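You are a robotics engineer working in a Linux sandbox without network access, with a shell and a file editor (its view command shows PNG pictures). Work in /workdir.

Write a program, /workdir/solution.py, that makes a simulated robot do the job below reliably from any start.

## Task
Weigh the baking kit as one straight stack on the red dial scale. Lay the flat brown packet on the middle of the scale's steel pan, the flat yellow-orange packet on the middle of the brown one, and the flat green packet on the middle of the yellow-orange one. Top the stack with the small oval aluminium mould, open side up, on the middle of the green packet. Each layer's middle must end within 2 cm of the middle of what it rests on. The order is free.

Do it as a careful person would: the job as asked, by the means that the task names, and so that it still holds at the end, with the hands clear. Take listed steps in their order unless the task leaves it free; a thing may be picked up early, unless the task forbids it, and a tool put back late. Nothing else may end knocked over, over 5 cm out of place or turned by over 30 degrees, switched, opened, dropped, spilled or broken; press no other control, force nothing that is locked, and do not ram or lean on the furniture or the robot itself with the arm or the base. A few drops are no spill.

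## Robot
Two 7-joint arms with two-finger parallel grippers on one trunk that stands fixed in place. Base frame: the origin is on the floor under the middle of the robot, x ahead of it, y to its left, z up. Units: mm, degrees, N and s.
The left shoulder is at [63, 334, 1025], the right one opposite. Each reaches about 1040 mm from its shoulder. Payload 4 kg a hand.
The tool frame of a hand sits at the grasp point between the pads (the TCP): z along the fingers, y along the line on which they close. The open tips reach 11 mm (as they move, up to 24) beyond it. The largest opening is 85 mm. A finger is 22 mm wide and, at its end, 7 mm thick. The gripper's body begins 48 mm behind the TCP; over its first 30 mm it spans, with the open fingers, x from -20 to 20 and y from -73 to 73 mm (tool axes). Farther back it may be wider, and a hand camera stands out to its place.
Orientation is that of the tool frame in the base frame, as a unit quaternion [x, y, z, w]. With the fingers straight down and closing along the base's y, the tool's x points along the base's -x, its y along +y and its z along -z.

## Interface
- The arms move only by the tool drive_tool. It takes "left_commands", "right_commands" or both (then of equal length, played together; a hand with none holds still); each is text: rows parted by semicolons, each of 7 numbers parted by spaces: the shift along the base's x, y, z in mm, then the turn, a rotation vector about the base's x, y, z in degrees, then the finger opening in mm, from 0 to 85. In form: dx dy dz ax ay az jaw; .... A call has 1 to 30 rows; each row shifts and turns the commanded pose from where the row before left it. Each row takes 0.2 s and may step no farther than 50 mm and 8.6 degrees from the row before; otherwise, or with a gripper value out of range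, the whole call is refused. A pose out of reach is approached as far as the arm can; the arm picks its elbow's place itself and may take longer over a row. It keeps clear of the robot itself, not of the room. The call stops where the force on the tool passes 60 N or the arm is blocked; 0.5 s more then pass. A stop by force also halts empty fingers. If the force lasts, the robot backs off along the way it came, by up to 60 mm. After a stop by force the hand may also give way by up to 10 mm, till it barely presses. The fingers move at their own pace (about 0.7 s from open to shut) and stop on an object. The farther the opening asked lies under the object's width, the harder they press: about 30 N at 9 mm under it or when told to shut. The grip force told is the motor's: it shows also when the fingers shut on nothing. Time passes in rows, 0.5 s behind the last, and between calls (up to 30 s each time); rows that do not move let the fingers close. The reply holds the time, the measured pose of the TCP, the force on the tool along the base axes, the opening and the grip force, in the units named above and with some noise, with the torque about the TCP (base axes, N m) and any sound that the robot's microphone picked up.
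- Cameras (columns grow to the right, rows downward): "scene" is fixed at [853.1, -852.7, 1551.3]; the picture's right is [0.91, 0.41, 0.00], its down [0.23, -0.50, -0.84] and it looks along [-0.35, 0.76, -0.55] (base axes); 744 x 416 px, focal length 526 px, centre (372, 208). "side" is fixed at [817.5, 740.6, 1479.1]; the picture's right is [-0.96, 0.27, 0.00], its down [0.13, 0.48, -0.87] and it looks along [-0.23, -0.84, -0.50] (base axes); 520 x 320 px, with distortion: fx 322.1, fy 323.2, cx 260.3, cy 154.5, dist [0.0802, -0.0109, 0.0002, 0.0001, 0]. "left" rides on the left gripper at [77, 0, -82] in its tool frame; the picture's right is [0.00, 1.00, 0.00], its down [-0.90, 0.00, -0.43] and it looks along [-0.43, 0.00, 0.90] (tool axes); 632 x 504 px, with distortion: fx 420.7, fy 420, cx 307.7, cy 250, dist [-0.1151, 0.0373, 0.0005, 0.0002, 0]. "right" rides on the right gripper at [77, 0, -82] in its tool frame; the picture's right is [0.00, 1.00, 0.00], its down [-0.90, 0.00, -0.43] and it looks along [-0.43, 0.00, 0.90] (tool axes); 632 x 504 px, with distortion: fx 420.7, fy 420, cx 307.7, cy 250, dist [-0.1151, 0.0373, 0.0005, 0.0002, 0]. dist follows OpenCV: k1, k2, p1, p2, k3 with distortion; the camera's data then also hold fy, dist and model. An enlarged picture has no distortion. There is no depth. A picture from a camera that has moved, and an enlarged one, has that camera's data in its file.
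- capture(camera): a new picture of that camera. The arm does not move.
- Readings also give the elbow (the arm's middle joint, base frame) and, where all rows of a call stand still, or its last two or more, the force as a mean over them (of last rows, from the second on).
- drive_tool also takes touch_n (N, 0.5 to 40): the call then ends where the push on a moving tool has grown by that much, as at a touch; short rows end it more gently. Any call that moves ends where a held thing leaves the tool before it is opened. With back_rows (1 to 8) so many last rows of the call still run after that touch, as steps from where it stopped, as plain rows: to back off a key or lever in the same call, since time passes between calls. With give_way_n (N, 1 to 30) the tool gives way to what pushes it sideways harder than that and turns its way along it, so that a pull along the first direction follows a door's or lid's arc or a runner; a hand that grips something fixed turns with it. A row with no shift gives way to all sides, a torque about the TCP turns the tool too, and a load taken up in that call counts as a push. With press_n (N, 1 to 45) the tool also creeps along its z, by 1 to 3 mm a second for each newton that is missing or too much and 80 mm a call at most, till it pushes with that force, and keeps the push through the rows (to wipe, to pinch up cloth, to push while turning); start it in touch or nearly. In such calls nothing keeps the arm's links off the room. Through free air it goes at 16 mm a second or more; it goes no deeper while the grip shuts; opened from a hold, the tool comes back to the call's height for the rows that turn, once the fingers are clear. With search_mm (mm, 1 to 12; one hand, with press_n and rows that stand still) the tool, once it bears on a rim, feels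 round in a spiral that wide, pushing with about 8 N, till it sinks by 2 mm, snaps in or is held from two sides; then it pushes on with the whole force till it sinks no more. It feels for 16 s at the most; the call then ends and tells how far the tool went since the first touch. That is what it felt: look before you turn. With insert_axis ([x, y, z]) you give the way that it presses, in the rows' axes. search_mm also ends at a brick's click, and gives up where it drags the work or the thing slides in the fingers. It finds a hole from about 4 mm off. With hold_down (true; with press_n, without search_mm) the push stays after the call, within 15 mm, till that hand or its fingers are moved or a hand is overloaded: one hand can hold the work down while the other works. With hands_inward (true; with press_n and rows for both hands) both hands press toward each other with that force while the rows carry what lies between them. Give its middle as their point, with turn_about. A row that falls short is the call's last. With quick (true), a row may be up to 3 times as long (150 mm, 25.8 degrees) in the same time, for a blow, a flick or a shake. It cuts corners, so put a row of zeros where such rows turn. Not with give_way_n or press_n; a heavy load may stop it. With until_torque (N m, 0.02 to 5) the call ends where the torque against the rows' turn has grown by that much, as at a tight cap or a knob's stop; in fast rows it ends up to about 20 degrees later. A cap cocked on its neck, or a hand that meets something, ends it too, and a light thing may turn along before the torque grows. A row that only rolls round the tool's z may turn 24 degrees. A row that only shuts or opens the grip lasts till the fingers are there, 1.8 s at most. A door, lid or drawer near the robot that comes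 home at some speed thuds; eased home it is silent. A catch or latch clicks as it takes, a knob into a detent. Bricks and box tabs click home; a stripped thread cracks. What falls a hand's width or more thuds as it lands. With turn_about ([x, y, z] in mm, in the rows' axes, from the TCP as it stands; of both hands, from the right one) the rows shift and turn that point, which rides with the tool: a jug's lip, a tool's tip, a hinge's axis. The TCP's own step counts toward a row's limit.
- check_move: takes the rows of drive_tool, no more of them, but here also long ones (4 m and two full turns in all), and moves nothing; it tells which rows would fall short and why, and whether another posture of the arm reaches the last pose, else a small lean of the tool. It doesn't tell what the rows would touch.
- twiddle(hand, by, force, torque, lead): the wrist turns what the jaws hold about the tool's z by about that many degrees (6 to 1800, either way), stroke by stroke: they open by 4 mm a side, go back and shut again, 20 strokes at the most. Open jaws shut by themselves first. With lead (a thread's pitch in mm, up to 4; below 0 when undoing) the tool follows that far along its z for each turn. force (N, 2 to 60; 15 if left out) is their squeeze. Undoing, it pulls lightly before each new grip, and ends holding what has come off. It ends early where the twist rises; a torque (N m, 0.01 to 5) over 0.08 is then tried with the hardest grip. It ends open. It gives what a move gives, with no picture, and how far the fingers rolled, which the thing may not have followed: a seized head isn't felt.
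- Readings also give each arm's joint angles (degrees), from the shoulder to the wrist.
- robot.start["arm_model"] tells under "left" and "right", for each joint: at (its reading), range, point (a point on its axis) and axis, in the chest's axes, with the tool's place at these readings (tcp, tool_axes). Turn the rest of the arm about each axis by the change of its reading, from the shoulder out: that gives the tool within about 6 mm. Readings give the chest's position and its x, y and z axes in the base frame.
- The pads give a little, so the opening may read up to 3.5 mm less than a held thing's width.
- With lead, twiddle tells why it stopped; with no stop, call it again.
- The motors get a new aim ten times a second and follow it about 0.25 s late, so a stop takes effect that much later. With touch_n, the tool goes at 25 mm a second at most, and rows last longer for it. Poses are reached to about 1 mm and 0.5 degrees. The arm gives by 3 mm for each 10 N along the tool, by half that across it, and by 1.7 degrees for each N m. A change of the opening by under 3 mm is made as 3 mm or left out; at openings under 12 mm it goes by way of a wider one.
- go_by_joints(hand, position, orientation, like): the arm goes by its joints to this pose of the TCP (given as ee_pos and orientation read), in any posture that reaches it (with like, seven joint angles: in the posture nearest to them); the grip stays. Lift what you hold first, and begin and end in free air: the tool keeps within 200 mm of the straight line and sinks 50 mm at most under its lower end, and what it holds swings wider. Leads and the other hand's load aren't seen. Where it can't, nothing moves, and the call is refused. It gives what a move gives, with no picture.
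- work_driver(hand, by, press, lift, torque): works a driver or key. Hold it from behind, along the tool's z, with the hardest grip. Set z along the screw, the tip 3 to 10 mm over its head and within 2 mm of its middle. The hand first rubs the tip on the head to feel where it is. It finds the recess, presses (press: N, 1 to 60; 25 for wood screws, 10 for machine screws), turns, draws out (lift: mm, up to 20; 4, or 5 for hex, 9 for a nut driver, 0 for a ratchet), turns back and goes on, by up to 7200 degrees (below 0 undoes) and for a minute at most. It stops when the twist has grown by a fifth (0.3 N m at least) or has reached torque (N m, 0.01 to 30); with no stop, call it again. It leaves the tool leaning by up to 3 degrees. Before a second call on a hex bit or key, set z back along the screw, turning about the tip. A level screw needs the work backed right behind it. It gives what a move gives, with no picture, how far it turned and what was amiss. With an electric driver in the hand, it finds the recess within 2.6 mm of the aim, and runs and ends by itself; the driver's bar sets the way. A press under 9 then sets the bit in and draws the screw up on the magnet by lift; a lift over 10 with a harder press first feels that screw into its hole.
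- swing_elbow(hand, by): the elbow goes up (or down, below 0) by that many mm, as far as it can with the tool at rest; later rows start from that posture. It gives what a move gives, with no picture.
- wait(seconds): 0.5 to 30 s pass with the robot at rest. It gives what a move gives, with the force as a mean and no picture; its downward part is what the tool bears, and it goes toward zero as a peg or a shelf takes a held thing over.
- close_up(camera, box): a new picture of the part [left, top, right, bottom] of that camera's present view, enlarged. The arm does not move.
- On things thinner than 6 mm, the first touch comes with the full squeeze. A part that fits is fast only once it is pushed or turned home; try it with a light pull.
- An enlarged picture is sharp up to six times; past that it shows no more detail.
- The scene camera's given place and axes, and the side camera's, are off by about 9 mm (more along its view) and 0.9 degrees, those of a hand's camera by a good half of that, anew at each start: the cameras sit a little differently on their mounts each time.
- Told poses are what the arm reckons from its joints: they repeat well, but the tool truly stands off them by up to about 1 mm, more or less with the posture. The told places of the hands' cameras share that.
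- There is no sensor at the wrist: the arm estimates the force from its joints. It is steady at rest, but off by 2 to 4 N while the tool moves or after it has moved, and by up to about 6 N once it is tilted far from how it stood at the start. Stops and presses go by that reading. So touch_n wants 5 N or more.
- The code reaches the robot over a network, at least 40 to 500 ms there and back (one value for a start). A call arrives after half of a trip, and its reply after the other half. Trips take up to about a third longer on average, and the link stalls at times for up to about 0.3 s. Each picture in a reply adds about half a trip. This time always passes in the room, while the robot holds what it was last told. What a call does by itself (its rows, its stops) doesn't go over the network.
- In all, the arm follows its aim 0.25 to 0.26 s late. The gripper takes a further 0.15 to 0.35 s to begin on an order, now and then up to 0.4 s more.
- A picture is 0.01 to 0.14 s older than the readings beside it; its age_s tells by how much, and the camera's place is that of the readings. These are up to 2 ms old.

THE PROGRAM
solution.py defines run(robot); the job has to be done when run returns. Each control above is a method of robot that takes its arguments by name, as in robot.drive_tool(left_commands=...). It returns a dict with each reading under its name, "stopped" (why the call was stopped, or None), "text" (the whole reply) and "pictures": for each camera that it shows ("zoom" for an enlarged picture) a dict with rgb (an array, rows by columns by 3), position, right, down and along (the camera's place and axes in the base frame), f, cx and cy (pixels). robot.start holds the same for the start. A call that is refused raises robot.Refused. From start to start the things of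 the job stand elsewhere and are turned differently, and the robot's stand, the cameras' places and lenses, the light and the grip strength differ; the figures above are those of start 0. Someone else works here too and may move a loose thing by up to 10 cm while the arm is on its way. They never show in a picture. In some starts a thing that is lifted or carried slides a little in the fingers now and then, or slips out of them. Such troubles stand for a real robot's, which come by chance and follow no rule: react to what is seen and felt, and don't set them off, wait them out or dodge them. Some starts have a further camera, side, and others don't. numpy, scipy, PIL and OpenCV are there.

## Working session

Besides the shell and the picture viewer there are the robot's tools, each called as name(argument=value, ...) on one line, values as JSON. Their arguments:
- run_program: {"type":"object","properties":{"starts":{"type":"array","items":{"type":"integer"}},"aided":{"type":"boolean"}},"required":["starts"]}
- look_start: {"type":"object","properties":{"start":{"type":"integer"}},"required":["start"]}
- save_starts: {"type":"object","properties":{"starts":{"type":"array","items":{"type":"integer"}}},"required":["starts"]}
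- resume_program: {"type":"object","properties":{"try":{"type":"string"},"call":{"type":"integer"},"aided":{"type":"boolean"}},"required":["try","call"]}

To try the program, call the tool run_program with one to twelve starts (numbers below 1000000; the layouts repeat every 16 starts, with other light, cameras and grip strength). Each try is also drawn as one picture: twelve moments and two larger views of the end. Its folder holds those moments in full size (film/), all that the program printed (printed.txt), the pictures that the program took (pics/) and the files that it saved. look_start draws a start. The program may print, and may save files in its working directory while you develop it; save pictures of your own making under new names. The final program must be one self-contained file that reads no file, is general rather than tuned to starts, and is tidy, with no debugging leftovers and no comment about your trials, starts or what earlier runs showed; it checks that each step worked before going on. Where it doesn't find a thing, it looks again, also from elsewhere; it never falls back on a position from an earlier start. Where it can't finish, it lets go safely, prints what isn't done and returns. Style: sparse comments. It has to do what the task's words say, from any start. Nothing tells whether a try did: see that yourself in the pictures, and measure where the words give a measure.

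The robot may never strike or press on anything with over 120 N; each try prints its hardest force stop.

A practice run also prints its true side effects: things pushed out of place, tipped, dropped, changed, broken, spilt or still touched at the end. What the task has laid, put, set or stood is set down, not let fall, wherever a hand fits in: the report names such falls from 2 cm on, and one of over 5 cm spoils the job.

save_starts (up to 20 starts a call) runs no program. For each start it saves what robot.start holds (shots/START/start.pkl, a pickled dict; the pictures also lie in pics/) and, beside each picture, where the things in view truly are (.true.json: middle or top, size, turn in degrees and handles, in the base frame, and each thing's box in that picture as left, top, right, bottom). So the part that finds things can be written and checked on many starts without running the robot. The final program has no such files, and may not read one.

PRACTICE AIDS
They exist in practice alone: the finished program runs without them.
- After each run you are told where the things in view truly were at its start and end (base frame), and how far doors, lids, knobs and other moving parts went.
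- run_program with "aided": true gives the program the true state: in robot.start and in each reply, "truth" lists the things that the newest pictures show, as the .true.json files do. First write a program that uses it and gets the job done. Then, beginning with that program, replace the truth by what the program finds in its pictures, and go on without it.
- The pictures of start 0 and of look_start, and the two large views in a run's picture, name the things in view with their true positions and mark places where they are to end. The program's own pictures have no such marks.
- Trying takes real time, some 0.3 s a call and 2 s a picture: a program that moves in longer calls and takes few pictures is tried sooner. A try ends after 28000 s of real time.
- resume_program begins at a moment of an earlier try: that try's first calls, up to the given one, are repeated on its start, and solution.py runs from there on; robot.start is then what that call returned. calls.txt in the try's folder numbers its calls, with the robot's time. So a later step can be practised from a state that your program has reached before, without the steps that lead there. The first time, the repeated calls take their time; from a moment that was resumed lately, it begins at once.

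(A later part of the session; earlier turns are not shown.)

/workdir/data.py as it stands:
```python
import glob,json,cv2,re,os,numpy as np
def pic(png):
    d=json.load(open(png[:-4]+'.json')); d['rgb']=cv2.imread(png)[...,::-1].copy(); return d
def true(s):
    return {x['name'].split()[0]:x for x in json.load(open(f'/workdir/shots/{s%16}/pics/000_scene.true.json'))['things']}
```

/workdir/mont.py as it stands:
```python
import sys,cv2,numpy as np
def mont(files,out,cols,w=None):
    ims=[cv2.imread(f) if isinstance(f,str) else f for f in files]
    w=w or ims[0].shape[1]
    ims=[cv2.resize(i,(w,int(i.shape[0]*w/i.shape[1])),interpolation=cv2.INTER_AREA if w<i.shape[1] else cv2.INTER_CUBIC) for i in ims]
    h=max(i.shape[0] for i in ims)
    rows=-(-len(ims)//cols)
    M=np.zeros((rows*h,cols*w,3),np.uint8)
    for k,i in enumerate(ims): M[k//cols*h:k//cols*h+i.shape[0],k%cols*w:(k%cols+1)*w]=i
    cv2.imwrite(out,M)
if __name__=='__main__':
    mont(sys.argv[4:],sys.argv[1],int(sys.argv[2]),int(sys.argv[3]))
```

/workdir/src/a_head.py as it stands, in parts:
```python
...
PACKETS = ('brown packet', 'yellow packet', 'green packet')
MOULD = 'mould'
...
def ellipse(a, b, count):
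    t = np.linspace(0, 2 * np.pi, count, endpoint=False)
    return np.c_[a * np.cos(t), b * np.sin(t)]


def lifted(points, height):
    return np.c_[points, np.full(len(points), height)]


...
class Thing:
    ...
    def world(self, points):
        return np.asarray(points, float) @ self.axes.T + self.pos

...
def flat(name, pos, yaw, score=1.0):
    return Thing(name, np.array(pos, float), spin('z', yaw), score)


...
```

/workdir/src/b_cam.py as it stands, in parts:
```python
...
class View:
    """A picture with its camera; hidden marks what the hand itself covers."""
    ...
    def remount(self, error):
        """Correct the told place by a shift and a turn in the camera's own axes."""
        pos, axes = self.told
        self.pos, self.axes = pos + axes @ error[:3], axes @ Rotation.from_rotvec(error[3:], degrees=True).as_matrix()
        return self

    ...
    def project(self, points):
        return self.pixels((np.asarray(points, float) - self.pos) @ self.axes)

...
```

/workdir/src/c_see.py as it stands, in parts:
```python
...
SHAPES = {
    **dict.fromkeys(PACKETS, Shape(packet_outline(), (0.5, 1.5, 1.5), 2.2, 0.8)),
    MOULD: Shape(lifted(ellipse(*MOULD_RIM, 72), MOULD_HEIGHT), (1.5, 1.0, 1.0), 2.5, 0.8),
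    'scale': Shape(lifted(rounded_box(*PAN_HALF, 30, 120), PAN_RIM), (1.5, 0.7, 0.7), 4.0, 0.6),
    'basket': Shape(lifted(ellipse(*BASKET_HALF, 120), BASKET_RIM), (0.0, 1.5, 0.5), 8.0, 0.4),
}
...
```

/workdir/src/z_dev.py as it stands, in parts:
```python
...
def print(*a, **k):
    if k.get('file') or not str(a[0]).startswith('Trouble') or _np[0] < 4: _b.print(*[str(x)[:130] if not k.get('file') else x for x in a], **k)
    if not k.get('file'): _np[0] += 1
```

```bash
cd /workdir && cut -c1-230 runs/009_start32/log.txt
```

```text
[1]    go_by l [ 469.6  500.3 1270.   -35.1   45.    -0.1] w 85.2 0.0 F [0.3, 0.0, 0.7] q [75, -37, 74, 74, 7, 80, 44] t 5.8   
[2]    go_by r [ 470.2 -499.9 1269.6   34.9   45.1   -0.1] w 85.2 0.1 F [-0.7, 5.6, -1.6] q [75, -36, 74, 74, 6, 79, 44] t 12.3   
[5]    drive r [ 559.4 -330.9 1280.2    0.4   49.9    0.2] w 85.2 0.0 F [-0.7, 3.9, -0.3] q [36, -9, 30, 91, 10, 47, -7] t 15.6   
[8]    drive r [ 540.3  -59.3 1240.4  -40.3   55.     0.1] w 85.2 0.2 F [-1.6, 2.3, -1.9] q [56, 30, -2, 56, 56, 99, -90] t 19.1   
[11]    drive r [ 640.  -150.  1270.3   29.9   25.    -0.1] w 85.2 0.0 F [-0.7, 3.3, -0.1] q [4, 33, -35, 28, 18, 98, 6] t 23.4   
[14]    drive r [ 471.4 -498.5 1270.     0.4   40.1   -0. ] w 85.2 0.0 F [-1.5, 2.7, -0.8] q [-54, -5, -13, 83, -28, 71, 43] t 27.6   
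[17]    drive l [ 559.1  330.6 1280.    -0.1   50.1    0. ] w 85.2 0.1 F [0.2, 1.5, -0.6] q [35, -9, 29, 91, 11, 47, -8] t 31.0   
[20]    drive l [ 541.7   60.  1240.3   40.1   55.1   -0.1] w 85.2 0.1 F [-0.7, 2.4, 1.0] q [56, 29, -2, 56, 56, 98, -90] t 35.0   
[23]    drive l [ 639.4  148.8 1270.   -29.9   24.8   -0.2] w 85.2 0.0 F [0.8, 0.4, 0.0] q [4, 33, -34, 28, 18, 98, 6] t 39.2   
[24] NOTE scale [ 810.1 -249.1  882.2] yaw -0.1 lean 0.0 s0.97 tint 36
[24] NOTE yellow packet [ 652.4 -138.8  879.9] yaw -90.1 lean 0.0 s0.94 ERR [ 0.4  0.2 -0.1] yaw -0.1 truetilt 0 tint 66
[24] NOTE brown packet [ 515.2 -394.3  881.2] yaw -90.0 lean 0.0 s1.00 ERR [1.2 0.7 1.2] yaw 0.0 truetilt 0 tint 53
[24] NOTE green packet [587.8 -32.1 880.2] yaw -90.1 lean 0.0 s0.97 ERR [-0.2 -0.1  0.2] yaw -0.1 truetilt 0 tint 120
[24] NOTE mould [799.8 228.6 896.6] yaw -0.2 lean 0.7 s1.00 ERR [-1.3 -1.2 -0.9] yaw -0.2 truetilt 0 tint 38
[24] NOTE basket [793.3 232.2 879.9] yaw -5.2 lean 0.0 s0.72 tint 49
[24] SURVEY level 881.1823220311269 divide 59.41432070732117 {'right': [-0.68, 3.35, -2.67, -0.6, 0.51, 0.01], 'left': [-0.94, -0.48, 1.0, 0.4, 0.15, 0.04]}
[24] PLAN ('brown packet', True) stack right c1 [-6.4  0.  23.7  0.  42.   0. ] 74.0 -89.99580252941536 None
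[24] ROUTE [[470.0, 500.0, 1270.0, 0.0, 40.0, 0.0]]
[26]    drive l [ 470.1  499.1 1270.4    0.3   40.1    0. ] w 85.2 0.0 F [0.0, 1.2, -1.0] q [-54, -5, -13, 83, -27, 71, 42] t 65.4   
[26] ROUTE [[515.0, -388.0, 960.0, -90.0, 42.0, 0.0]]
[28]    drive r [ 515.1 -387.2  959.3  -90.2   42.1   -0.1] w 74.4 0.1 F [-1.2, 1.0, 0.7] q [-123, -66, -88, 92, -30, 68, -61] t 68.9   
[29] NOTE brown packet [ 514.6 -395.9  881. ] yaw -89.9 lean 0.1 s1.00 ERR [ 0.6 -0.9  1. ] yaw 0.1 truetilt 0 tint 0
[29] RELOC brown packet True tint 51.624271392822266 [25.05, 0.66, 0.54, 0.99]
[30]    drive r [ 514.2 -390.6  940.1  -89.8   41.8   -0.2] w 74.4 0.1 F [-1.9, 0.8, -1.0] q [-123, -67, -89, 94, -32, 66, -61] t 71.3   
[31]    drive r [ 514.  -389.6  898.6  -89.9   42.     0. ] w 74.4 0.1 F [-1.1, -0.2, 0.8] q [-123, -71, -92, 97, -35, 62, -62] t 75.5 {'touch_n': 5.5} stopped in row 17 (right hand): the force on the tool changed by as much as wa
[31] FEEL -1.2419484025938345
[32]    drive r [ 515.  -389.   903.2  -89.9   41.9   -0. ] w 74.4 0.0 F [-1.9, 0.8, -2.1] q [-123, -70, -92, 96, -35, 63, -62] t 76.7   
[33]    drive r [ 514.8 -389.1  903.2  -89.9   41.9   -0. ] w 55.2 18.0 F [-1.9, 1.0, -1.9] q [-123, -70, -92, 96, -35, 63, -62] t 78.2   
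[34]    drive r [ 514.5 -389.5  958.5  -90.    41.9   -0. ] w 55.2 18.0 F [-1.2, 0.5, 0.7] q [-123, -66, -87, 93, -31, 68, -60] t 80.2   
[35] HELD brown packet [ 514.2 -395.3  936. ] yaw -89.6 lean 5.2 s0.79 ERR [0.2 1.2 1. ] yaw 0.4 truetilt 0 local [-10.7   0.3  20.6]
[35] >> stack 
[35] ROUTE [[667.0, -248.0, 1213.0, -0.0, 37.0, -0.0]]
[37]    drive r [ 667.6 -248.7 1212.5   -0.7   37.2   -0.4] w 55.2 17.7 F [-2.9, 0.4, -1.9] q [-133, -26, -114, 67, -31, 64, 13] t 85.3   
[38] HELD brown packet [ 672.1 -249.  1188.9] yaw -0.6 lean 2.1 s0.79 ERR [ 0.3 -0.   0.9] yaw 0.4 truetilt 5 local [-10.7   0.1  21.5]
[38] NOTE scale [ 810.5 -249.7  881.3] yaw -0.1 lean 0.0 s0.96 tint 0
[38] RELOC scale True tint 38.95996677875519 [30.0, 0.22, 0.49, 1.0]
[38] >> lay 
[38] ROUTE [[805.0, -249.0, 1143.0, -0.0, 39.0, -1.0]]
[40]    drive r [ 805.7 -249.2 1143.1   -0.2   39.2   -0.5] w 55.2 18.0 F [-1.8, 2.1, 0.0] q [-152, -42, -124, 51, -43, 62, 14] t 88.4   
[41] HELD brown packet [ 810.7 -249.6 1119.8] yaw -0.2 lean 0.6 s0.79 ERR [-0.2  0.5  0.8] yaw -0.2 truetilt 3 local [-10.8   0.1  21.3]
[42]    drive r [ 804.8 -250.1 1117.5   -0.2   39.5   -0.4] w 55.2 18.7 F [-2.1, 5.4, 1.4] q [-150, -42, -124, 57, -45, 57, 17] t 90.5   
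[43] HELD brown packet [ 810.4 -250.1 1094.2] yaw -0.2 lean 0.3 s0.79 ERR [0.4 1.  0.2] yaw -0.2 truetilt 3 local [-10.6  -0.2  21.5]
[44]    drive r [ 804.8 -250.6 1101.     0.1   40.4   -0.3] w 55.2 18.0 F [-1.1, 3.3, 3.1] q [-150, -42, -124, 61, -46, 53, 20] t 93.8 {'touch_n': 5.5} stopped in row 10 (right hand): the force on the tool changed by as much as wa
[44] FEEL -2.228841789627495
[44] NOTE brown packet [ 810.7 -250.5 1077.8] yaw 0.1 lean 0.0 s1.00 ERR [  0.7   0.5 -16.2] yaw 0.1 truetilt 3 tint 0
[45]    drive r [ 805.  -250.4 1099.3    0.1   39.9   -0.3] w 74.4 0.1 F [0.4, 2.2, 0.6] q [-150, -43, -124, 60, -46, 54, 20] t 95.4   
[46]    drive r [ 804.5 -250.7 1156.     0.1   40.3   -0.1] w 74.4 0.0 F [-2.4, 4.3, -0.2] q [-152, -42, -122, 51, -45, 62, 16] t 97.3   
[47] NOTE brown packet [ 811.3 -250.7 1081.3] yaw 0.1 lean 0.1 s1.00 ERR [1.3 0.3 0.3] yaw 0.1 truetilt 0 tint 0
[47] RELOC brown packet True tint 50.419485092163086 [24.3, 0.65, 0.47, 0.98]
[47] PLAN ('yellow packet', True) stack right c3 [-6.4  0.  23.7  0.  42.   0. ] 74.0 89.92155978821725 None
[47] ROUTE [[608.0, -220.0, 1130.0, 0.0, 40.0, -0.0], [582.0, -168.0, 1019.0, 90.0, 42.0, 0.0], [652.0, -145.0, 959.0, 90.0, 42.0, 0.0]]
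[49]    drive r [ 652.5 -145.2  959.2   89.8   42.    -0. ] w 74.4 0.0 F [-0.2, 2.4, -1.0] q [-165, -52, -138, 67, -70, 93, 120] t 104.4   
[50] NOTE yellow packet [705.3 -69.8 881.9] yaw 86.3 lean 0.4 s1.00 ERR [0.3 0.3 1.9] yaw 0.3 truetilt 0 tint 66
[50] RELOC yellow packet True tint 65.35984420776367 [32.6, 0.82, 0.8, 0.95]
[50] PLAN ('yellow packet', True) drag right c52 [ -1.9   1.9  38.9 -45.   30.    0. ] 26.0 86.28907046819576 (array([ 650.3, -165. ,  879.9]), 86.28907046819576)
[50] ROUTE [[626.0, -103.0, 974.0, 41.0, 30.0, 0.0], [703.0, -71.0, 974.0, 41.0, 30.0, 0.0]]
[52]    drive r [702.9 -72.2 973.   41.7  29.8  -0. ] w 25.6 0.1 F [-2.4, 3.4, -1.4] q [-138, -49, -121, 72, -67, 65, 64] t 109.6   
[53] NOTE yellow packet [705.9 -69.5 881. ] yaw -94.1 lean 0.6 s0.87 ERR [0.8 0.5 1. ] yaw -0.1 truetilt 0 tint 66
[53] RELOC yellow packet True tint 66.52603960037231 [33.77, 0.82, 0.95, 0.95]
[54]    drive r [703.8 -71.  938.9  40.8  29.9  -0.1] w 25.6 0.0 F [-2.3, 1.6, 0.1] q [-138, -50, -124, 76, -69, 60, 66] t 111.7   
[55]    drive r [703.9 -70.8 918.7  40.7  30.5   0.2] w 25.6 0.0 F [-1.2, 1.5, 1.1] q [-138, -51, -125, 78, -72, 58, 69] t 114.7 {'touch_n': 5.5} stopped in row 10 (right hand): the force on the tool changed by as much as was aske
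[55] FEEL -0.18777661165938753
[56]    drive r [ 649.4 -164.5  918.6   40.7   31.1    0.1] w 25.6 0.0 F [0.0, 4.3, 5.3] q [-142, -44, -123, 95, -75, 58, 88] t 118.6 {'press_n': 7}  
[57]    drive r [ 648.2 -166.   968.2   40.8   30.3   -0. ] w 25.6 0.1 F [-1.6, 3.0, -1.4] q [-140, -41, -119, 90, -69, 63, 80] t 121.1   
[57] TROUBLE the right hand did not get there (None)
[57] >> withdraw 
[57] >> find_again ['yellow packet']
[57] ROUTE [[594.0, -180.0, 1076.0, 16.0, 32.0, 0.0]]
[59]    drive r [ 594.2 -179.6 1075.9   16.1   32.     0.2] w 25.6 0.0 F [-0.7, 2.5, -0.9] q [-115, -32, -97, 94, -54, 59, 45] t 123.1   
[60] NOTE yellow packet [ 651.3 -162.7  880.6] yaw -89.7 lean 0.2 s1.00 ERR [1.3 0.3 0.6] yaw 0.3 truetilt 0 tint 0
[60] RELOC yellow packet True tint 65.47334098815918 [32.03, 0.84, 0.69, 0.89]
[60] PLAN ('yellow packet', True) stack right c3 [-6.4  0.  23.7  0.  42.   0. ] 74.0 90.31918962443457 None
[60] ROUTE [[651.0, -169.0, 959.0, 90.0, 42.0, 0.0]]
[62]    drive r [ 651.1 -169.8  958.5   90.2   42.1   -0.1] w 74.4 0.1 F [-2.5, 1.3, -0.1] q [-167, -52, -137, 66, -70, 96, 122] t 126.7   
[63] NOTE yellow packet [ 649.9 -162.4  881.1] yaw -89.9 lean 0.1 s1.00 ERR [-0.1  0.6  1.1] yaw 0.1 truetilt 0 tint 0
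[63] RELOC yellow packet True tint 65.9605803489685 [32.86, 0.83, 0.8, 0.89]
[64]    drive r [ 649.1 -168.4  938.5   90.4   42.1    0. ] w 74.4 0.0 F [-3.3, 2.4, 1.6] q [-168, -53, -138, 68, -70, 93, 124] t 128.2   
[65]    drive r [ 650.1 -168.   898.8   90.2   42.1   -0.1] w 74.8 0.3 F [-2.4, 1.2, 1.5] q [-167, -56, -138, 70, -72, 91, 128] t 132.3 {'touch_n': 5.5} stopped in row 16 (right hand): the force on the tool changed by as much as w
[65] FEEL 0.1999999999999318
[66]    drive r [ 649.5 -169.   903.4   90.3   41.6   -0.1] w 74.4 0.1 F [-2.4, 1.5, 0.9] q [-167, -56, -138, 70, -72, 91, 127] t 133.5   
[67]    drive r [ 649.4 -168.9  903.3   90.1   41.7   -0.1] w 55.2 18.0 F [-2.2, 1.3, 1.0] q [-167, -56, -138, 70, -72, 91, 127] t 134.8   
[68]    drive r [ 649.9 -169.1  959.7   90.1   42.     0.4] w 55.2 18.1 F [-1.0, 4.2, -1.3] q [-167, -52, -136, 66, -71, 96, 121] t 136.8   
[69] HELD yellow packet [ 649.8 -162.9  936.3] yaw 90.0 lean 4.3 s0.98 ERR [-0.2 -0.3  0.2] yaw -0.0 truetilt 1 local [-11.1   0.   21.6]
[69] >> stack 
[69] ROUTE [[608.0, -220.0, 1130.0, 0.0, 38.0, 0.0], [669.0, -251.0, 1226.0, 0.0, 38.0, 0.0]]
[71]    drive r [ 669.5 -251.5 1226.5    0.    37.7    0.1] w 55.2 18.3 F [-2.2, 2.4, -1.6] q [-130, -33, -94, 65, -50, 74, 22] t 143.3   
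[72] HELD yellow packet [ 674.5 -251.6 1202.6] yaw 0.0 lean 0.5 s0.98 ERR [ 0.5  0.4 -0.4] yaw 0.0 truetilt 4 local [-10.7   0.2  22. ]
[72] NOTE scale [ 810.9 -249.7  881.4] yaw -0.1 lean 0.0 s0.98 tint 0
[72] RELOC scale True tint 38.88884973526001 [30.0, 0.22, 0.46, 1.0]
[72] NOTE brown packet [ 812.2 -250.6 1080.5] yaw 0.1 lean 0.4 s1.00 ERR [ 2.1  0.4 -0.5] yaw 0.1 truetilt 0 tint 0
[72] RELOC brown packet True tint 51.4193377494812 [24.0, 0.69, 0.49, 0.96]
[72] >> lay 
[72] ROUTE [[807.0, -251.0, 1156.0, 0.0, 38.0, 0.0]]
[74]    drive r [ 806.4 -249.5 1157.4    0.5   38.4    0.1] w 55.2 18.0 F [-1.6, 2.4, 0.0] q [-150, -48, -105, 46, -62, 72, 18] t 146.8   
[75] HELD yellow packet [ 812.  -249.4 1133.4] yaw 0.5 lean 0.6 s0.82 ERR [0.  0.6 0.4] yaw -0.5 truetilt 3 local [-10.5  -0.   22.2]
[76]    drive r [ 807.3 -250.5 1129.4   -0.1   38.9    0. ] w 55.2 18.2 F [0.3, 3.2, -1.0] q [-148, -49, -105, 53, -62, 68, 21] t 149.0   
[77] HELD yellow packet [ 811.9 -250.8 1107.5] yaw -0.1 lean 0.8 s0.78 ERR [1.  0.3 0.5] yaw -0.1 truetilt 3 local [-10.2   0.3  19.9]
[78]    drive r [ 806.5 -251.4 1115.1    0.    39.5   -0. ] w 55.2 17.8 F [0.5, 2.7, 3.5] q [-146, -49, -105, 56, -63, 65, 24] t 151.9 {'touch_n': 5.5} stopped in row 8 (right hand): the force on the tool changed by as much as was
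[78] FEEL 0.7280379258781977
[78] NOTE yellow packet [ 811.3 -251.7 1093.3] yaw -0.0 lean 0.0 s1.00 ERR [  0.3  -0.7 -13.7] yaw -0.0 truetilt 3 tint 0
[79]    drive r [ 806.3 -250.8 1113.9    0.    39.2    0.4] w 74.4 0.2 F [-0.1, 5.2, 0.5] q [-147, -49, -105, 56, -64, 65, 24] t 153.2   
[80]    drive r [ 806.5 -251.9 1170.3   -0.2   39.7   -0.2] w 74.4 0.1 F [-2.0, 2.4, 0.5] q [-150, -47, -104, 46, -62, 72, 18] t 155.9   
[81] NOTE yellow packet [ 812.5 -252.  1093.7] yaw -0.1 lean 0.1 s1.00 ERR [ 1.5 -0.   0.7] yaw -0.1 truetilt 0 tint 0
[81] RELOC yellow packet True tint 64.50562286376953 [31.38, 0.83, 0.62, 0.94]
[81] PLAN ('green packet', True) stack right c1 [-6.4  0.  23.7  0.  42.   0. ] 74.0 89.85242051111813 None
[81] ROUTE [[608.0, -80.0, 1130.0, 90.0, 42.0, 0.0], [588.0, -38.0, 959.0, 90.0, 42.0, 0.0]]
[83]    drive r [588.9 -38.3 959.1  90.   41.9   0.2] w 74.4 0.0 F [-1.1, 0.9, 0.0] q [-149, -46, -134, 81, -74, 85, 118] t 161.1   
[84] NOTE green packet [588.2 -30.9 881.1] yaw -90.0 lean 0.1 s1.00 ERR [0.2 1.1 1.1] yaw -0.0 truetilt 0 tint 0
[84] RELOC green packet True tint 117.33333730697632 [93.33, 0.6, 0.44, 0.96]
[85]    drive r [588.2 -37.6 939.   90.   41.8   0.2] w 74.4 0.1 F [-0.4, 0.6, -1.5] q [-149, -48, -134, 82, -75, 84, 121] t 162.8   
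[86]    drive r [588.8 -37.1 898.9  89.9  41.9  -0.2] w 74.4 0.8 F [-0.3, 1.8, 0.6] q [-149, -51, -135, 84, -78, 82, 126] t 167.0 {'touch_n': 5.5} stopped in row 17 (right hand): the force on the tool changed by as much as was ask
[86] FEEL 0.10000000000002274
[87]    drive r [588.2 -37.5 903.9  89.9  42.   -0.2] w 74.4 0.0 F [-0.8, 1.2, -2.0] q [-149, -51, -135, 84, -78, 82, 125] t 168.1   
[88]    drive r [588.2 -37.5 903.7  90.   42.   -0.3] w 55.2 17.8 F [-0.6, 1.4, -2.2] q [-149, -51, -135, 84, -78, 82, 125] t 170.1   
[89]    drive r [587.9 -37.6 959.3  89.9  42.    0.1] w 55.2 17.7 F [-1.1, 3.0, -2.2] q [-148, -47, -132, 81, -75, 86, 119] t 172.1   
[90] HELD green packet [588.1 -31.5 936. ] yaw 90.1 lean 1.6 s0.78 ERR [0.1 0.3 1. ] yaw 0.1 truetilt 0 local [-11.    0.3  21.4]
[90] >> stack 
[90] ROUTE [[671.0, -251.0, 1238.0, -0.0, 40.0, -0.0]]
[92]    drive r [ 670.3 -251.6 1238.     0.1   40.6   -0.1] w 55.2 18.1 F [-0.5, 2.3, -1.5] q [-127, -34, -88, 67, -53, 73, 25] t 177.3   
[93] HELD green packet [ 676.3 -251.7 1215. ] yaw -0.0 lean 1.1 s0.79 ERR [0.2 0.3 0. ] yaw -0.0 truetilt 1 local [-10.4   0.   21.4]
[93] NOTE scale [ 811.  -249.6  881.5] yaw -0.1 lean 0.0 s0.98 tint 0
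[93] RELOC scale True tint 37.741313099861145 [28.89, 0.22, 0.48, 1.0]
[93] NOTE yellow packet [ 813.5 -251.9 1093.1] yaw -0.2 lean 0.0 s1.00 ERR [2.5 0.1 0.1] yaw -0.2 truetilt 0 tint 0
[93] RELOC yellow packet True tint 66.14743328094482 [32.29, 0.85, 0.73, 0.94]
[93] >> lay 
[93] ROUTE [[808.0, -252.0, 1168.0, -0.0, 39.0, -0.0]]
[95]    drive r [ 808.7 -252.3 1169.3   -0.2   39.5    0.2] w 55.2 17.4 F [-1.7, 2.6, -0.7] q [-151, -48, -102, 45, -64, 74, 18] t 180.1   
[96] HELD green packet [ 813.3 -251.6 1144.7] yaw -0.1 lean 1.0 s0.78 ERR [0.4 0.4 0.7] yaw -0.1 truetilt 3 local [-12.1  -0.7  21.9]
[97]    drive r [ 807.5 -251.5 1142.5   -0.2   40.    -0.8] w 55.2 17.8 F [-0.7, 4.7, -1.9] q [-147, -49, -101, 52, -64, 69, 22] t 182.3   
[98] HELD green packet [ 813.3 -251.8 1118.3] yaw -0.2 lean 2.1 s0.95 ERR [ 0.   0.2 -0.7] yaw -0.2 truetilt 2 local [-11.1  -0.   22.2]
[99]    drive r [ 808.4 -252.5 1128.4   -0.2   39.    -0.3] w 55.2 17.6 F [-1.6, 3.5, 1.3] q [-148, -50, -102, 53, -65, 69, 22] t 185.2 {'touch_n': 5.5} stopped in row 8 (right hand): the force on the tool changed by as much as wa
[99] FEEL -1.0160533632081297
[99] NOTE green packet [ 813.8 -252.6 1104.1] yaw -0.3 lean 0.0 s1.00 ERR [  0.8  -0.6 -14.9] yaw -0.3 truetilt 2 tint 0
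[100]    drive r [ 808.4 -252.3 1128.    -0.2   38.7   -0.5] w 74.4 0.1 F [-1.9, 2.3, -0.6] q [-148, -50, -102, 52, -65, 69, 22] t 186.6   
[101]    drive r [ 808.3 -252.4 1182.6   -0.3   39.2   -0.5] w 74.4 0.0 F [-2.2, 3.7, -0.7] q [-152, -48, -101, 41, -64, 76, 16] t 188.5   
[102] NOTE green packet [ 814.2 -252.3 1105.3] yaw -0.3 lean 0.1 s1.00 ERR [ 1.2 -0.3  0.3] yaw -0.3 truetilt 0 tint 0
[102] RELOC green packet True tint 116.62326669692993 [93.87, 0.57, 0.43, 0.96]
[102] PLAN ('mould', True) shift left c91 [ -8.2  41.7  35.8   0.   35.  -14. ] 36.0 -0.24483585890409412 (array([794. , -36. , 880.2]), 0.0)
[102] ROUTE [[470.0, -500.0, 1270.0, -0.0, 40.0, 0.0]]
[104]    drive r [ 470.6 -499.3 1270.8   -0.1   39.9    0. ] w 74.4 0.1 F [-0.6, 2.4, -0.1] q [-120, -12, -62, 82, -43, 80, 55] t 193.4   
[104] ROUTE [[792.0, 284.0, 985.0, -0.0, 35.0, -14.0]]
[106]    drive l [790.6 285.  986.1   0.1  34.8 -13.9] w 36.0 0.1 F [-0.2, 0.8, 0.5] q [-11, 40, -18, 73, -1, 32, -2] t 197.8   
[107] NOTE mould [800.1 227.9 895.6] yaw 0.2 lean 0.9 s1.00 ERR [-1.1 -1.8 -1.9] yaw 0.2 truetilt 0 tint 38
[107] RELOC mould True tint 49.897842705249786 [45.0, 0.12, 0.38, 1.0]
[108]    drive l [792.6 277.2 965.4  -0.2  35.2 -13.8] w 36.0 0.1 F [0.5, 1.9, 0.8] q [-10, 42, -17, 75, -1, 29, -3] t 200.1   
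[109]    drive l [791.4 270.2 931.6  -0.1  35.1 -14.3] w 36.0 0.0 F [0.8, 2.0, 1.5] q [-10, 44, -17, 78, -1, 24, -2] t 203.3 {'touch_n': 5.5}  
[109] FEEL None
[110]    drive l [791.3 270.1 931.9   0.4  35.1 -14.3] w 7.2 22.6 F [0.6, 1.5, 1.6] q [-10, 44, -17, 78, -1, 24, -3] t 204.8   
[111]    drive l [791.6 269.5 985.1   0.2  34.9 -13.9] w 7.2 23.0 F [0.3, 1.2, -1.2] q [-9, 40, -16, 73, -1, 32, -4] t 207.6   
[112] HELD mould [797.2 227.9 949.6] yaw -0.5 lean 3.3 s0.89 ERR [-2.9 -1.2 -1.9] yaw 3.5 truetilt 1 local [-21.   31.9  39.6]
[112] >> lay 
[112] ROUTE [[792.0, 270.0, 1045.0, 0.0, 35.0, -14.0], [790.0, 6.0, 1016.0, 1.0, 31.0, -14.0], [790.0, 6.0, 956.0, 1.0, 31.0, -14.0]]
[114]    drive l [790.8   5.4 955.8   1.4  31.7 -14. ] w 7.2 22.7 F [0.2, 0.5, 0.2] q [24, 50, -3, 55, 8, 41, -35] t 212.9   
[115] HELD mould [794.9 -36.8 920.3] yaw 0.2 lean 0.3 s0.92 ERR [-2.  -0.9 -1.2] yaw 3.2 truetilt 3 local [-20.8  32.4  39.6]
[116]    drive l [789.8   6.4 929.6   1.4  31.5 -14. ] w 7.2 22.7 F [0.0, -0.1, 1.3] q [24, 51, -3, 58, 8, 37, -35] t 215.2   
[117] HELD mould [793.7 -35.5 893.8] yaw 0.0 lean 0.4 s0.92 ERR [-2.2 -1.6 -1.7] yaw 3.0 truetilt 3 local [-21.1  32.1  39.8]
[118]    drive l [790.1   5.9 915.    0.8  32.1 -14.9] w 7.2 23.0 F [-0.8, 1.2, 2.9] q [23, 52, -3, 60, 8, 33, -35] t 218.2 {'touch_n': 5.5} stopped in row 8 (left hand): the force on the tool changed by as much as was asked; the 
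[118] FEEL -0.8308995092252189
[118] NOTE mould [794.  -36.6 879.9] yaw -0.4 lean 0.0 s1.00 ERR [ -2.   -2.6 -15.6] yaw 2.6 truetilt 3 tint 0
[119]    drive l [789.3   5.9 915.5   0.9  32.  -14.4] w 36.4 0.1 F [-0.6, 1.1, 1.2] q [23, 52, -3, 60, 8, 34, -35] t 219.6   
[120]    drive l [790.3  20.5 968.2   0.8  31.9 -14.9] w 36.4 0.0 F [-0.5, 0.2, -0.8] q [21, 48, -5, 57, 7, 40, -32] t 221.6   
[121] NOTE mould [793.8 -35.8 879.5] yaw -3.8 lean 0.2 s1.00 ERR [-2.3 -0.9  0. ] yaw 1.2 truetilt 0 tint 0
[121] RELOC mould True tint 32.8777836561203 [27.27, 0.14, 0.62, 0.98]
[121] PLAN ('mould', True) stack right c2 [-14.1  41.3  34.    0.   48.  -14. ] 36.0 -3.7638390396318653 None
[121] ROUTE [[470.0, 500.0, 1270.0, 0.0, 40.0, 0.0]]
[123]    drive l [ 469.9  499.8 1271.    -0.    40.    -0.1] w 36.4 0.0 F [0.6, -0.2, 0.3] q [-26, -5, 11, 84, -24, 70, 40] t 226.4   
[123] ROUTE [[697.0, -23.0, 1028.0, -4.0, 48.0, -14.0], [783.0, 20.0, 968.0, -4.0, 48.0, -14.0]]
[125]    drive r [783.6  18.9 967.8  -4.2  48.1 -14.1] w 36.4 0.0 F [-1.7, 3.0, 0.2] q [-120, -81, -76, 50, -69, 62, -10] t 231.3   
[126] NOTE mould [796.6 -34.5 880.7] yaw -4.9 lean 0.3 s1.00 ERR [0.6 0.6 1.2] yaw 0.1 truetilt 0 tint 0
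[126] RELOC mould True tint 36.93032670021057 [29.03, 0.2, 0.62, 0.99]
[127]    drive r [785.9  17.1 948.2  -4.4  48.2 -13.8] w 36.4 0.1 F [-0.9, 0.9, 1.7] q [-120, -82, -77, 51, -70, 60, -10] t 233.6   
[128]    drive r [786.    7.6 914.4  -4.8  47.8 -13.9] w 36.4 0.1 F [-1.4, 1.0, -1.7] q [-119, -85, -79, 54, -71, 57, -9] t 236.7 {'touch_n': 5.5}  
[128] FEEL None
[129]    drive r [786.    7.3 915.4  -4.7  47.7 -14. ] w 7.2 22.7 F [0.3, 1.4, 0.4] q [-119, -85, -79, 54, -71, 58, -9] t 238.3   
[130]    drive r [785.7   8.5 969.3  -5.   48.2 -13.9] w 7.2 23.3 F [-1.5, 2.9, 0.4] q [-120, -81, -76, 51, -70, 62, -9] t 240.3   
[131] HELD mould [791.6 -33.9 934.4] yaw -6.5 lean 6.1 s0.91 ERR [-1.3  0.6 -0.2] yaw 4.5 truetilt 2 local [-26.3  32.1  36.4]
[131] >> stack 
[131] ROUTE [[699.0, -33.0, 1189.0, -5.0, 48.0, -14.0], [673.0, -284.0, 1264.0, 3.0, 42.0, -13.0]]
[133]    drive r [ 673.7 -283.5 1262.6    2.4   42.1  -12.9] w 7.2 22.5 F [-0.7, 3.8, -0.7] q [-128, -41, -74, 64, -60, 78, 36] t 246.3   
[134] HELD mould [ 681.2 -325.  1225.8] yaw -0.7 lean 0.9 s0.91 ERR [ 0.5 -0.9 -0.7] yaw 4.3 truetilt 4 local [-26.1  32.5  37.4]
[134] NOTE scale [ 810.7 -249.3  881.3] yaw 0.1 lean 0.0 s0.87 tint 0
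[134] RELOC scale True tint 38.888845920562744 [30.0, 0.22, 0.42, 0.95]
[134] NOTE green packet [ 815.1 -251.8 1104.8] yaw -0.3 lean 0.1 s1.00 ERR [ 2.1  0.3 -0.2] yaw -0.3 truetilt 0 tint 0
[134] RELOC green packet True tint 117.68653583526611 [92.63, 0.63, 0.36, 0.93]
[134] >> lay 
[134] ROUTE [[807.0, -210.0, 1194.0, 3.0, 43.0, -13.0]]
[136]    drive r [ 806.7 -211.7 1194.4    2.7   42.6  -12.8] w 7.2 22.8 F [-0.3, 2.0, -0.8] q [-142, -54, -84, 43, -69, 75, 20] t 249.3   
[137] HELD mould [ 814.3 -252.  1157. ] yaw -0.4 lean 0.8 s0.91 ERR [-0.6 -0.7 -1.5] yaw 4.6 truetilt 4 local [-26.5  31.3  37.3]
[138]    drive r [ 807.3 -210.7 1169.6    2.6   43.   -12.1] w 7.2 23.1 F [-1.7, 3.0, -0.8] q [-140, -55, -84, 49, -70, 72, 23] t 251.4   
[139] HELD mould [ 815.2 -251.3 1132.3] yaw -0.4 lean 0.7 s0.91 ERR [-1.   0.5 -0.2] yaw 4.6 truetilt 4 local [-26.3  32.2  37.1]
[140]    drive r [ 806.9 -210.9 1150.2    2.9   43.3  -12.6] w 7.6 22.6 F [-1.2, 3.1, 2.8] q [-138, -56, -85, 54, -70, 69, 26] t 254.8 {'touch_n': 5.5} stopped in row 10 (right hand): the force on the tool changed by as much as wa
[140] FEEL -4.349322047539999
[140] NOTE mould [ 815.2 -251.8 1113.3] yaw -0.1 lean 0.0 s1.00 ERR [ -0.8   0.2 -19.2] yaw 4.9 truetilt 4 tint 0
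[141]    drive r [ 807.3 -211.8 1149.1    3.2   42.3  -12.2] w 36.0 0.1 F [-1.3, 3.1, -0.5] q [-139, -56, -85, 52, -70, 70, 25] t 256.3   
[142]    drive r [ 806.  -198.2 1203.9    2.9   43.2  -12.6] w 36.0 0.1 F [-0.1, 2.4, -0.9] q [-142, -53, -84, 41, -68, 76, 19] t 258.3   
[143] NOTE mould [ 818.2 -250.9 1116.9] yaw -4.6 lean 0.5 s1.00 ERR [1.4 1.2 0.4] yaw -0.6 truetilt 0 tint 0
[143] RELOC mould True tint 49.84622550010681 [40.85, 0.22, 0.41, 1.0]
[143] >> confirm 
[143] ROUTE [[689.0, -265.0, 1324.0, 6.0, 45.0, 0.0]]
[145]    drive r [ 688.6 -264.4 1324.7    6.5   45.3    0. ] w 85.2 0.0 F [-0.4, 2.1, -0.5] q [-140, -34, -84, 51, -68, 86, 29] t 260.8   
[146] NOTE scale [ 810.2 -249.7  881.5] yaw -0.1 lean 0.0 s0.81 tint 0
[146] RELOC scale True tint 37.64951765537262 [28.8, 0.22, 0.44, 1.0]
[146] NOTE mould [ 818.6 -251.6 1117.3] yaw -3.6 lean 0.6 s0.94 ERR [1.4 0.4 0.8] yaw 0.4 truetilt 0 tint 0
[146] RELOC mould True tint 45.25421941280365 [37.3, 0.2, 0.36, 1.0]
[146] ROUTE [[470.0, -500.0, 1270.0, -0.0, 40.0, 0.0]]
[148]    drive r [ 469.9 -500.7 1269.1    0.1   40.1   -0. ] w 85.2 0.1 F [0.6, 2.8, -0.5] q [-130, -17, -63, 82, -51, 86, 61] t 264.1   
```

View /workdir/runs/009_start32/film.png

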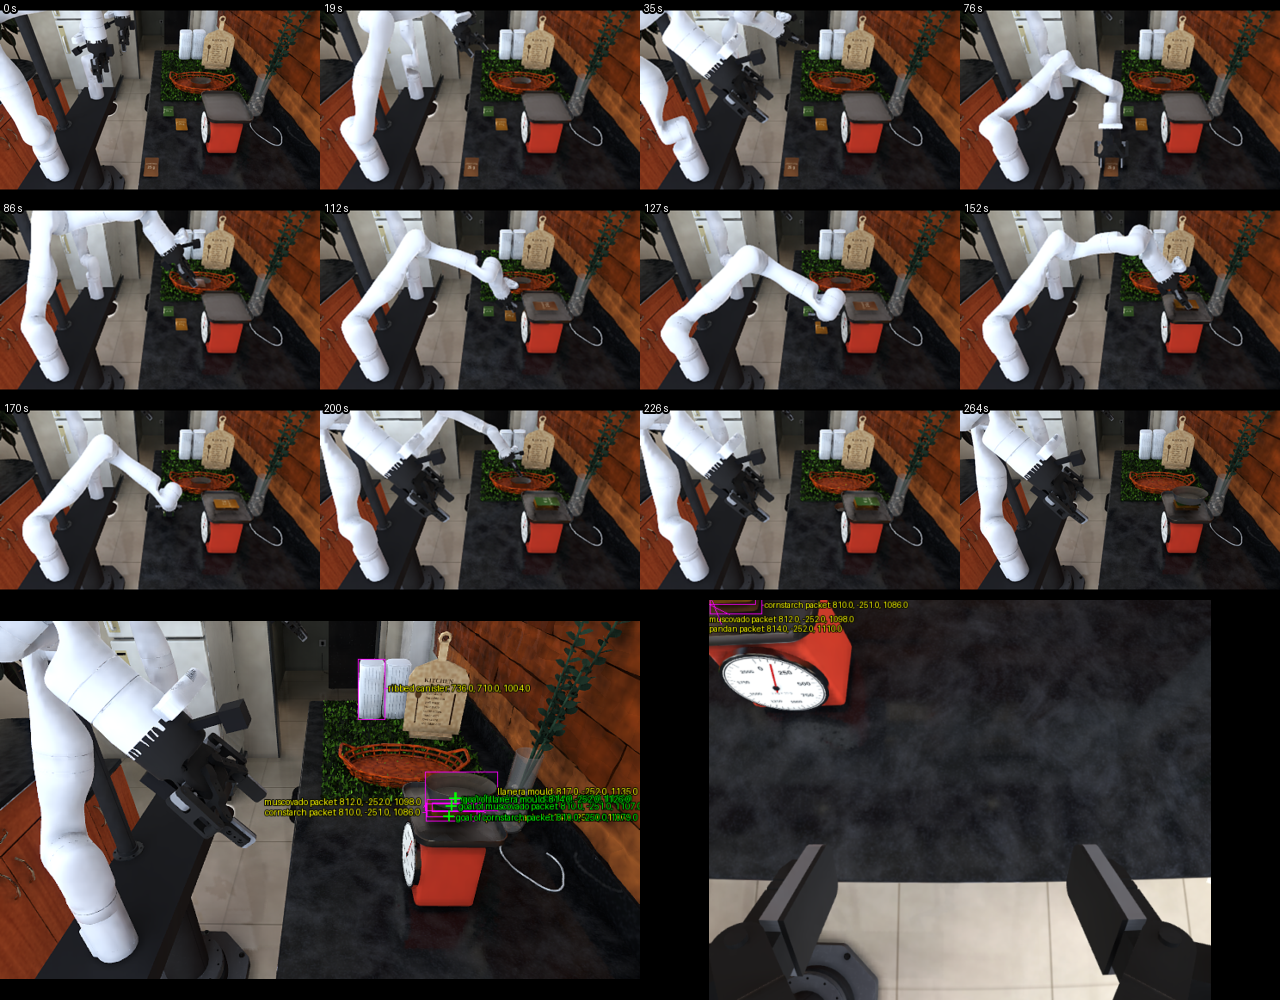

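```bash
cd /workdir && ls runs/009_start32/pics | grep png | tr '\n' ' '; python3 - <<'E'
import json
d=json.load(open('/workdir/runs/009_start32/pics/'+sorted(__import__('os').listdir('/workdir/runs/009_start32/pics'))[-2])); print(d.keys())
E
head -5 runs/009_start32/calls.txt | cut -c1-200
```

```text
000_left.png 000_right.png 000_scene.png 000_side.png 005_right.png 008_right.png 012_right.png 015_right.png 019_left.png 022_left.png 026_left.png 029_left.png 036_right.png 043_right.png 047_right.png 051_right.png 053_right.png 058_right.png 062_right.png 065_right.png 074_right.png 078_right.png 085_right.png 089_right.png 092_right.png 094_right.png 099_right.png 103_right.png 110_right.png 113_right.png 117_right.png 119_right.png 123_right.png 129_left.png 135_left.png 139_left.png 141_left.png 145_left.png 151_right.png 157_right.png 160_right.png 163_right.png 165_right.png 170_right.png 173_right.png dict_keys(['position', 'right', 'down', 'along', 'f', 'cx', 'cy', 'fy', 'dist', 'model', 'age_s'])
1 5.8 s go_by_joints
2 12.3 s go_by_joints
3 12.5 s capture
4 12.9 s check_move
5 15.6 s drive_tool
```

```bash
cd /workdir && cat > t_ov.py <<'E'
exec(''.join(open(f'src/{n}.py').read() for n in ('a_head','b_cam','c_see')))
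from data import *
from mont import mont
M={'right':np.array([-0.68, 3.35, -2.67, -0.6, 0.51, 0.01]),'left':np.array([-0.94, -0.48, 1.0, 0.4, 0.15, 0.04])}
ims=[]
def ov(f,w,t,loops):
    h=f.split('_')[1]; v=View(pic(f'runs/009_start32/pics/{f}.png'),h,w).remount(M[h]); im=cv2.resize(v.rgb[...,::-1],None,fx=2,fy=2,interpolation=cv2.INTER_CUBIC)
    for l in loops:
        for p in v.project(t.world(l)): cv2.circle(im,tuple(np.round(p*2+.5).astype(int).tolist()),2,(0,255,255),-1)
    return im
P=SHAPES[PACKETS[0]].loop; ML=[SHAPES[MOULD].loop,lifted(ellipse(54,36.5,48),1)]
ims.append(ov('043_right',55,flat('p',(514,-396.2,935),-90),[P])[340:,300:1000])
ims.append(ov('085_right',55,flat('p',(650,-163,936),90),[P])[340:,300:1000])
ims.append(ov('135_left',7,flat('p',(799.5,229.5,951.5),-4),ML)[200:868,500:1200])
ims.append(ov('145_left',36,flat('p',(796,-35,880),-5),ML)[200:868,400:1100])
mont(ims,'v/a.png',2,800)
E
python3 t_ov.py
```

```text
(no output)
```

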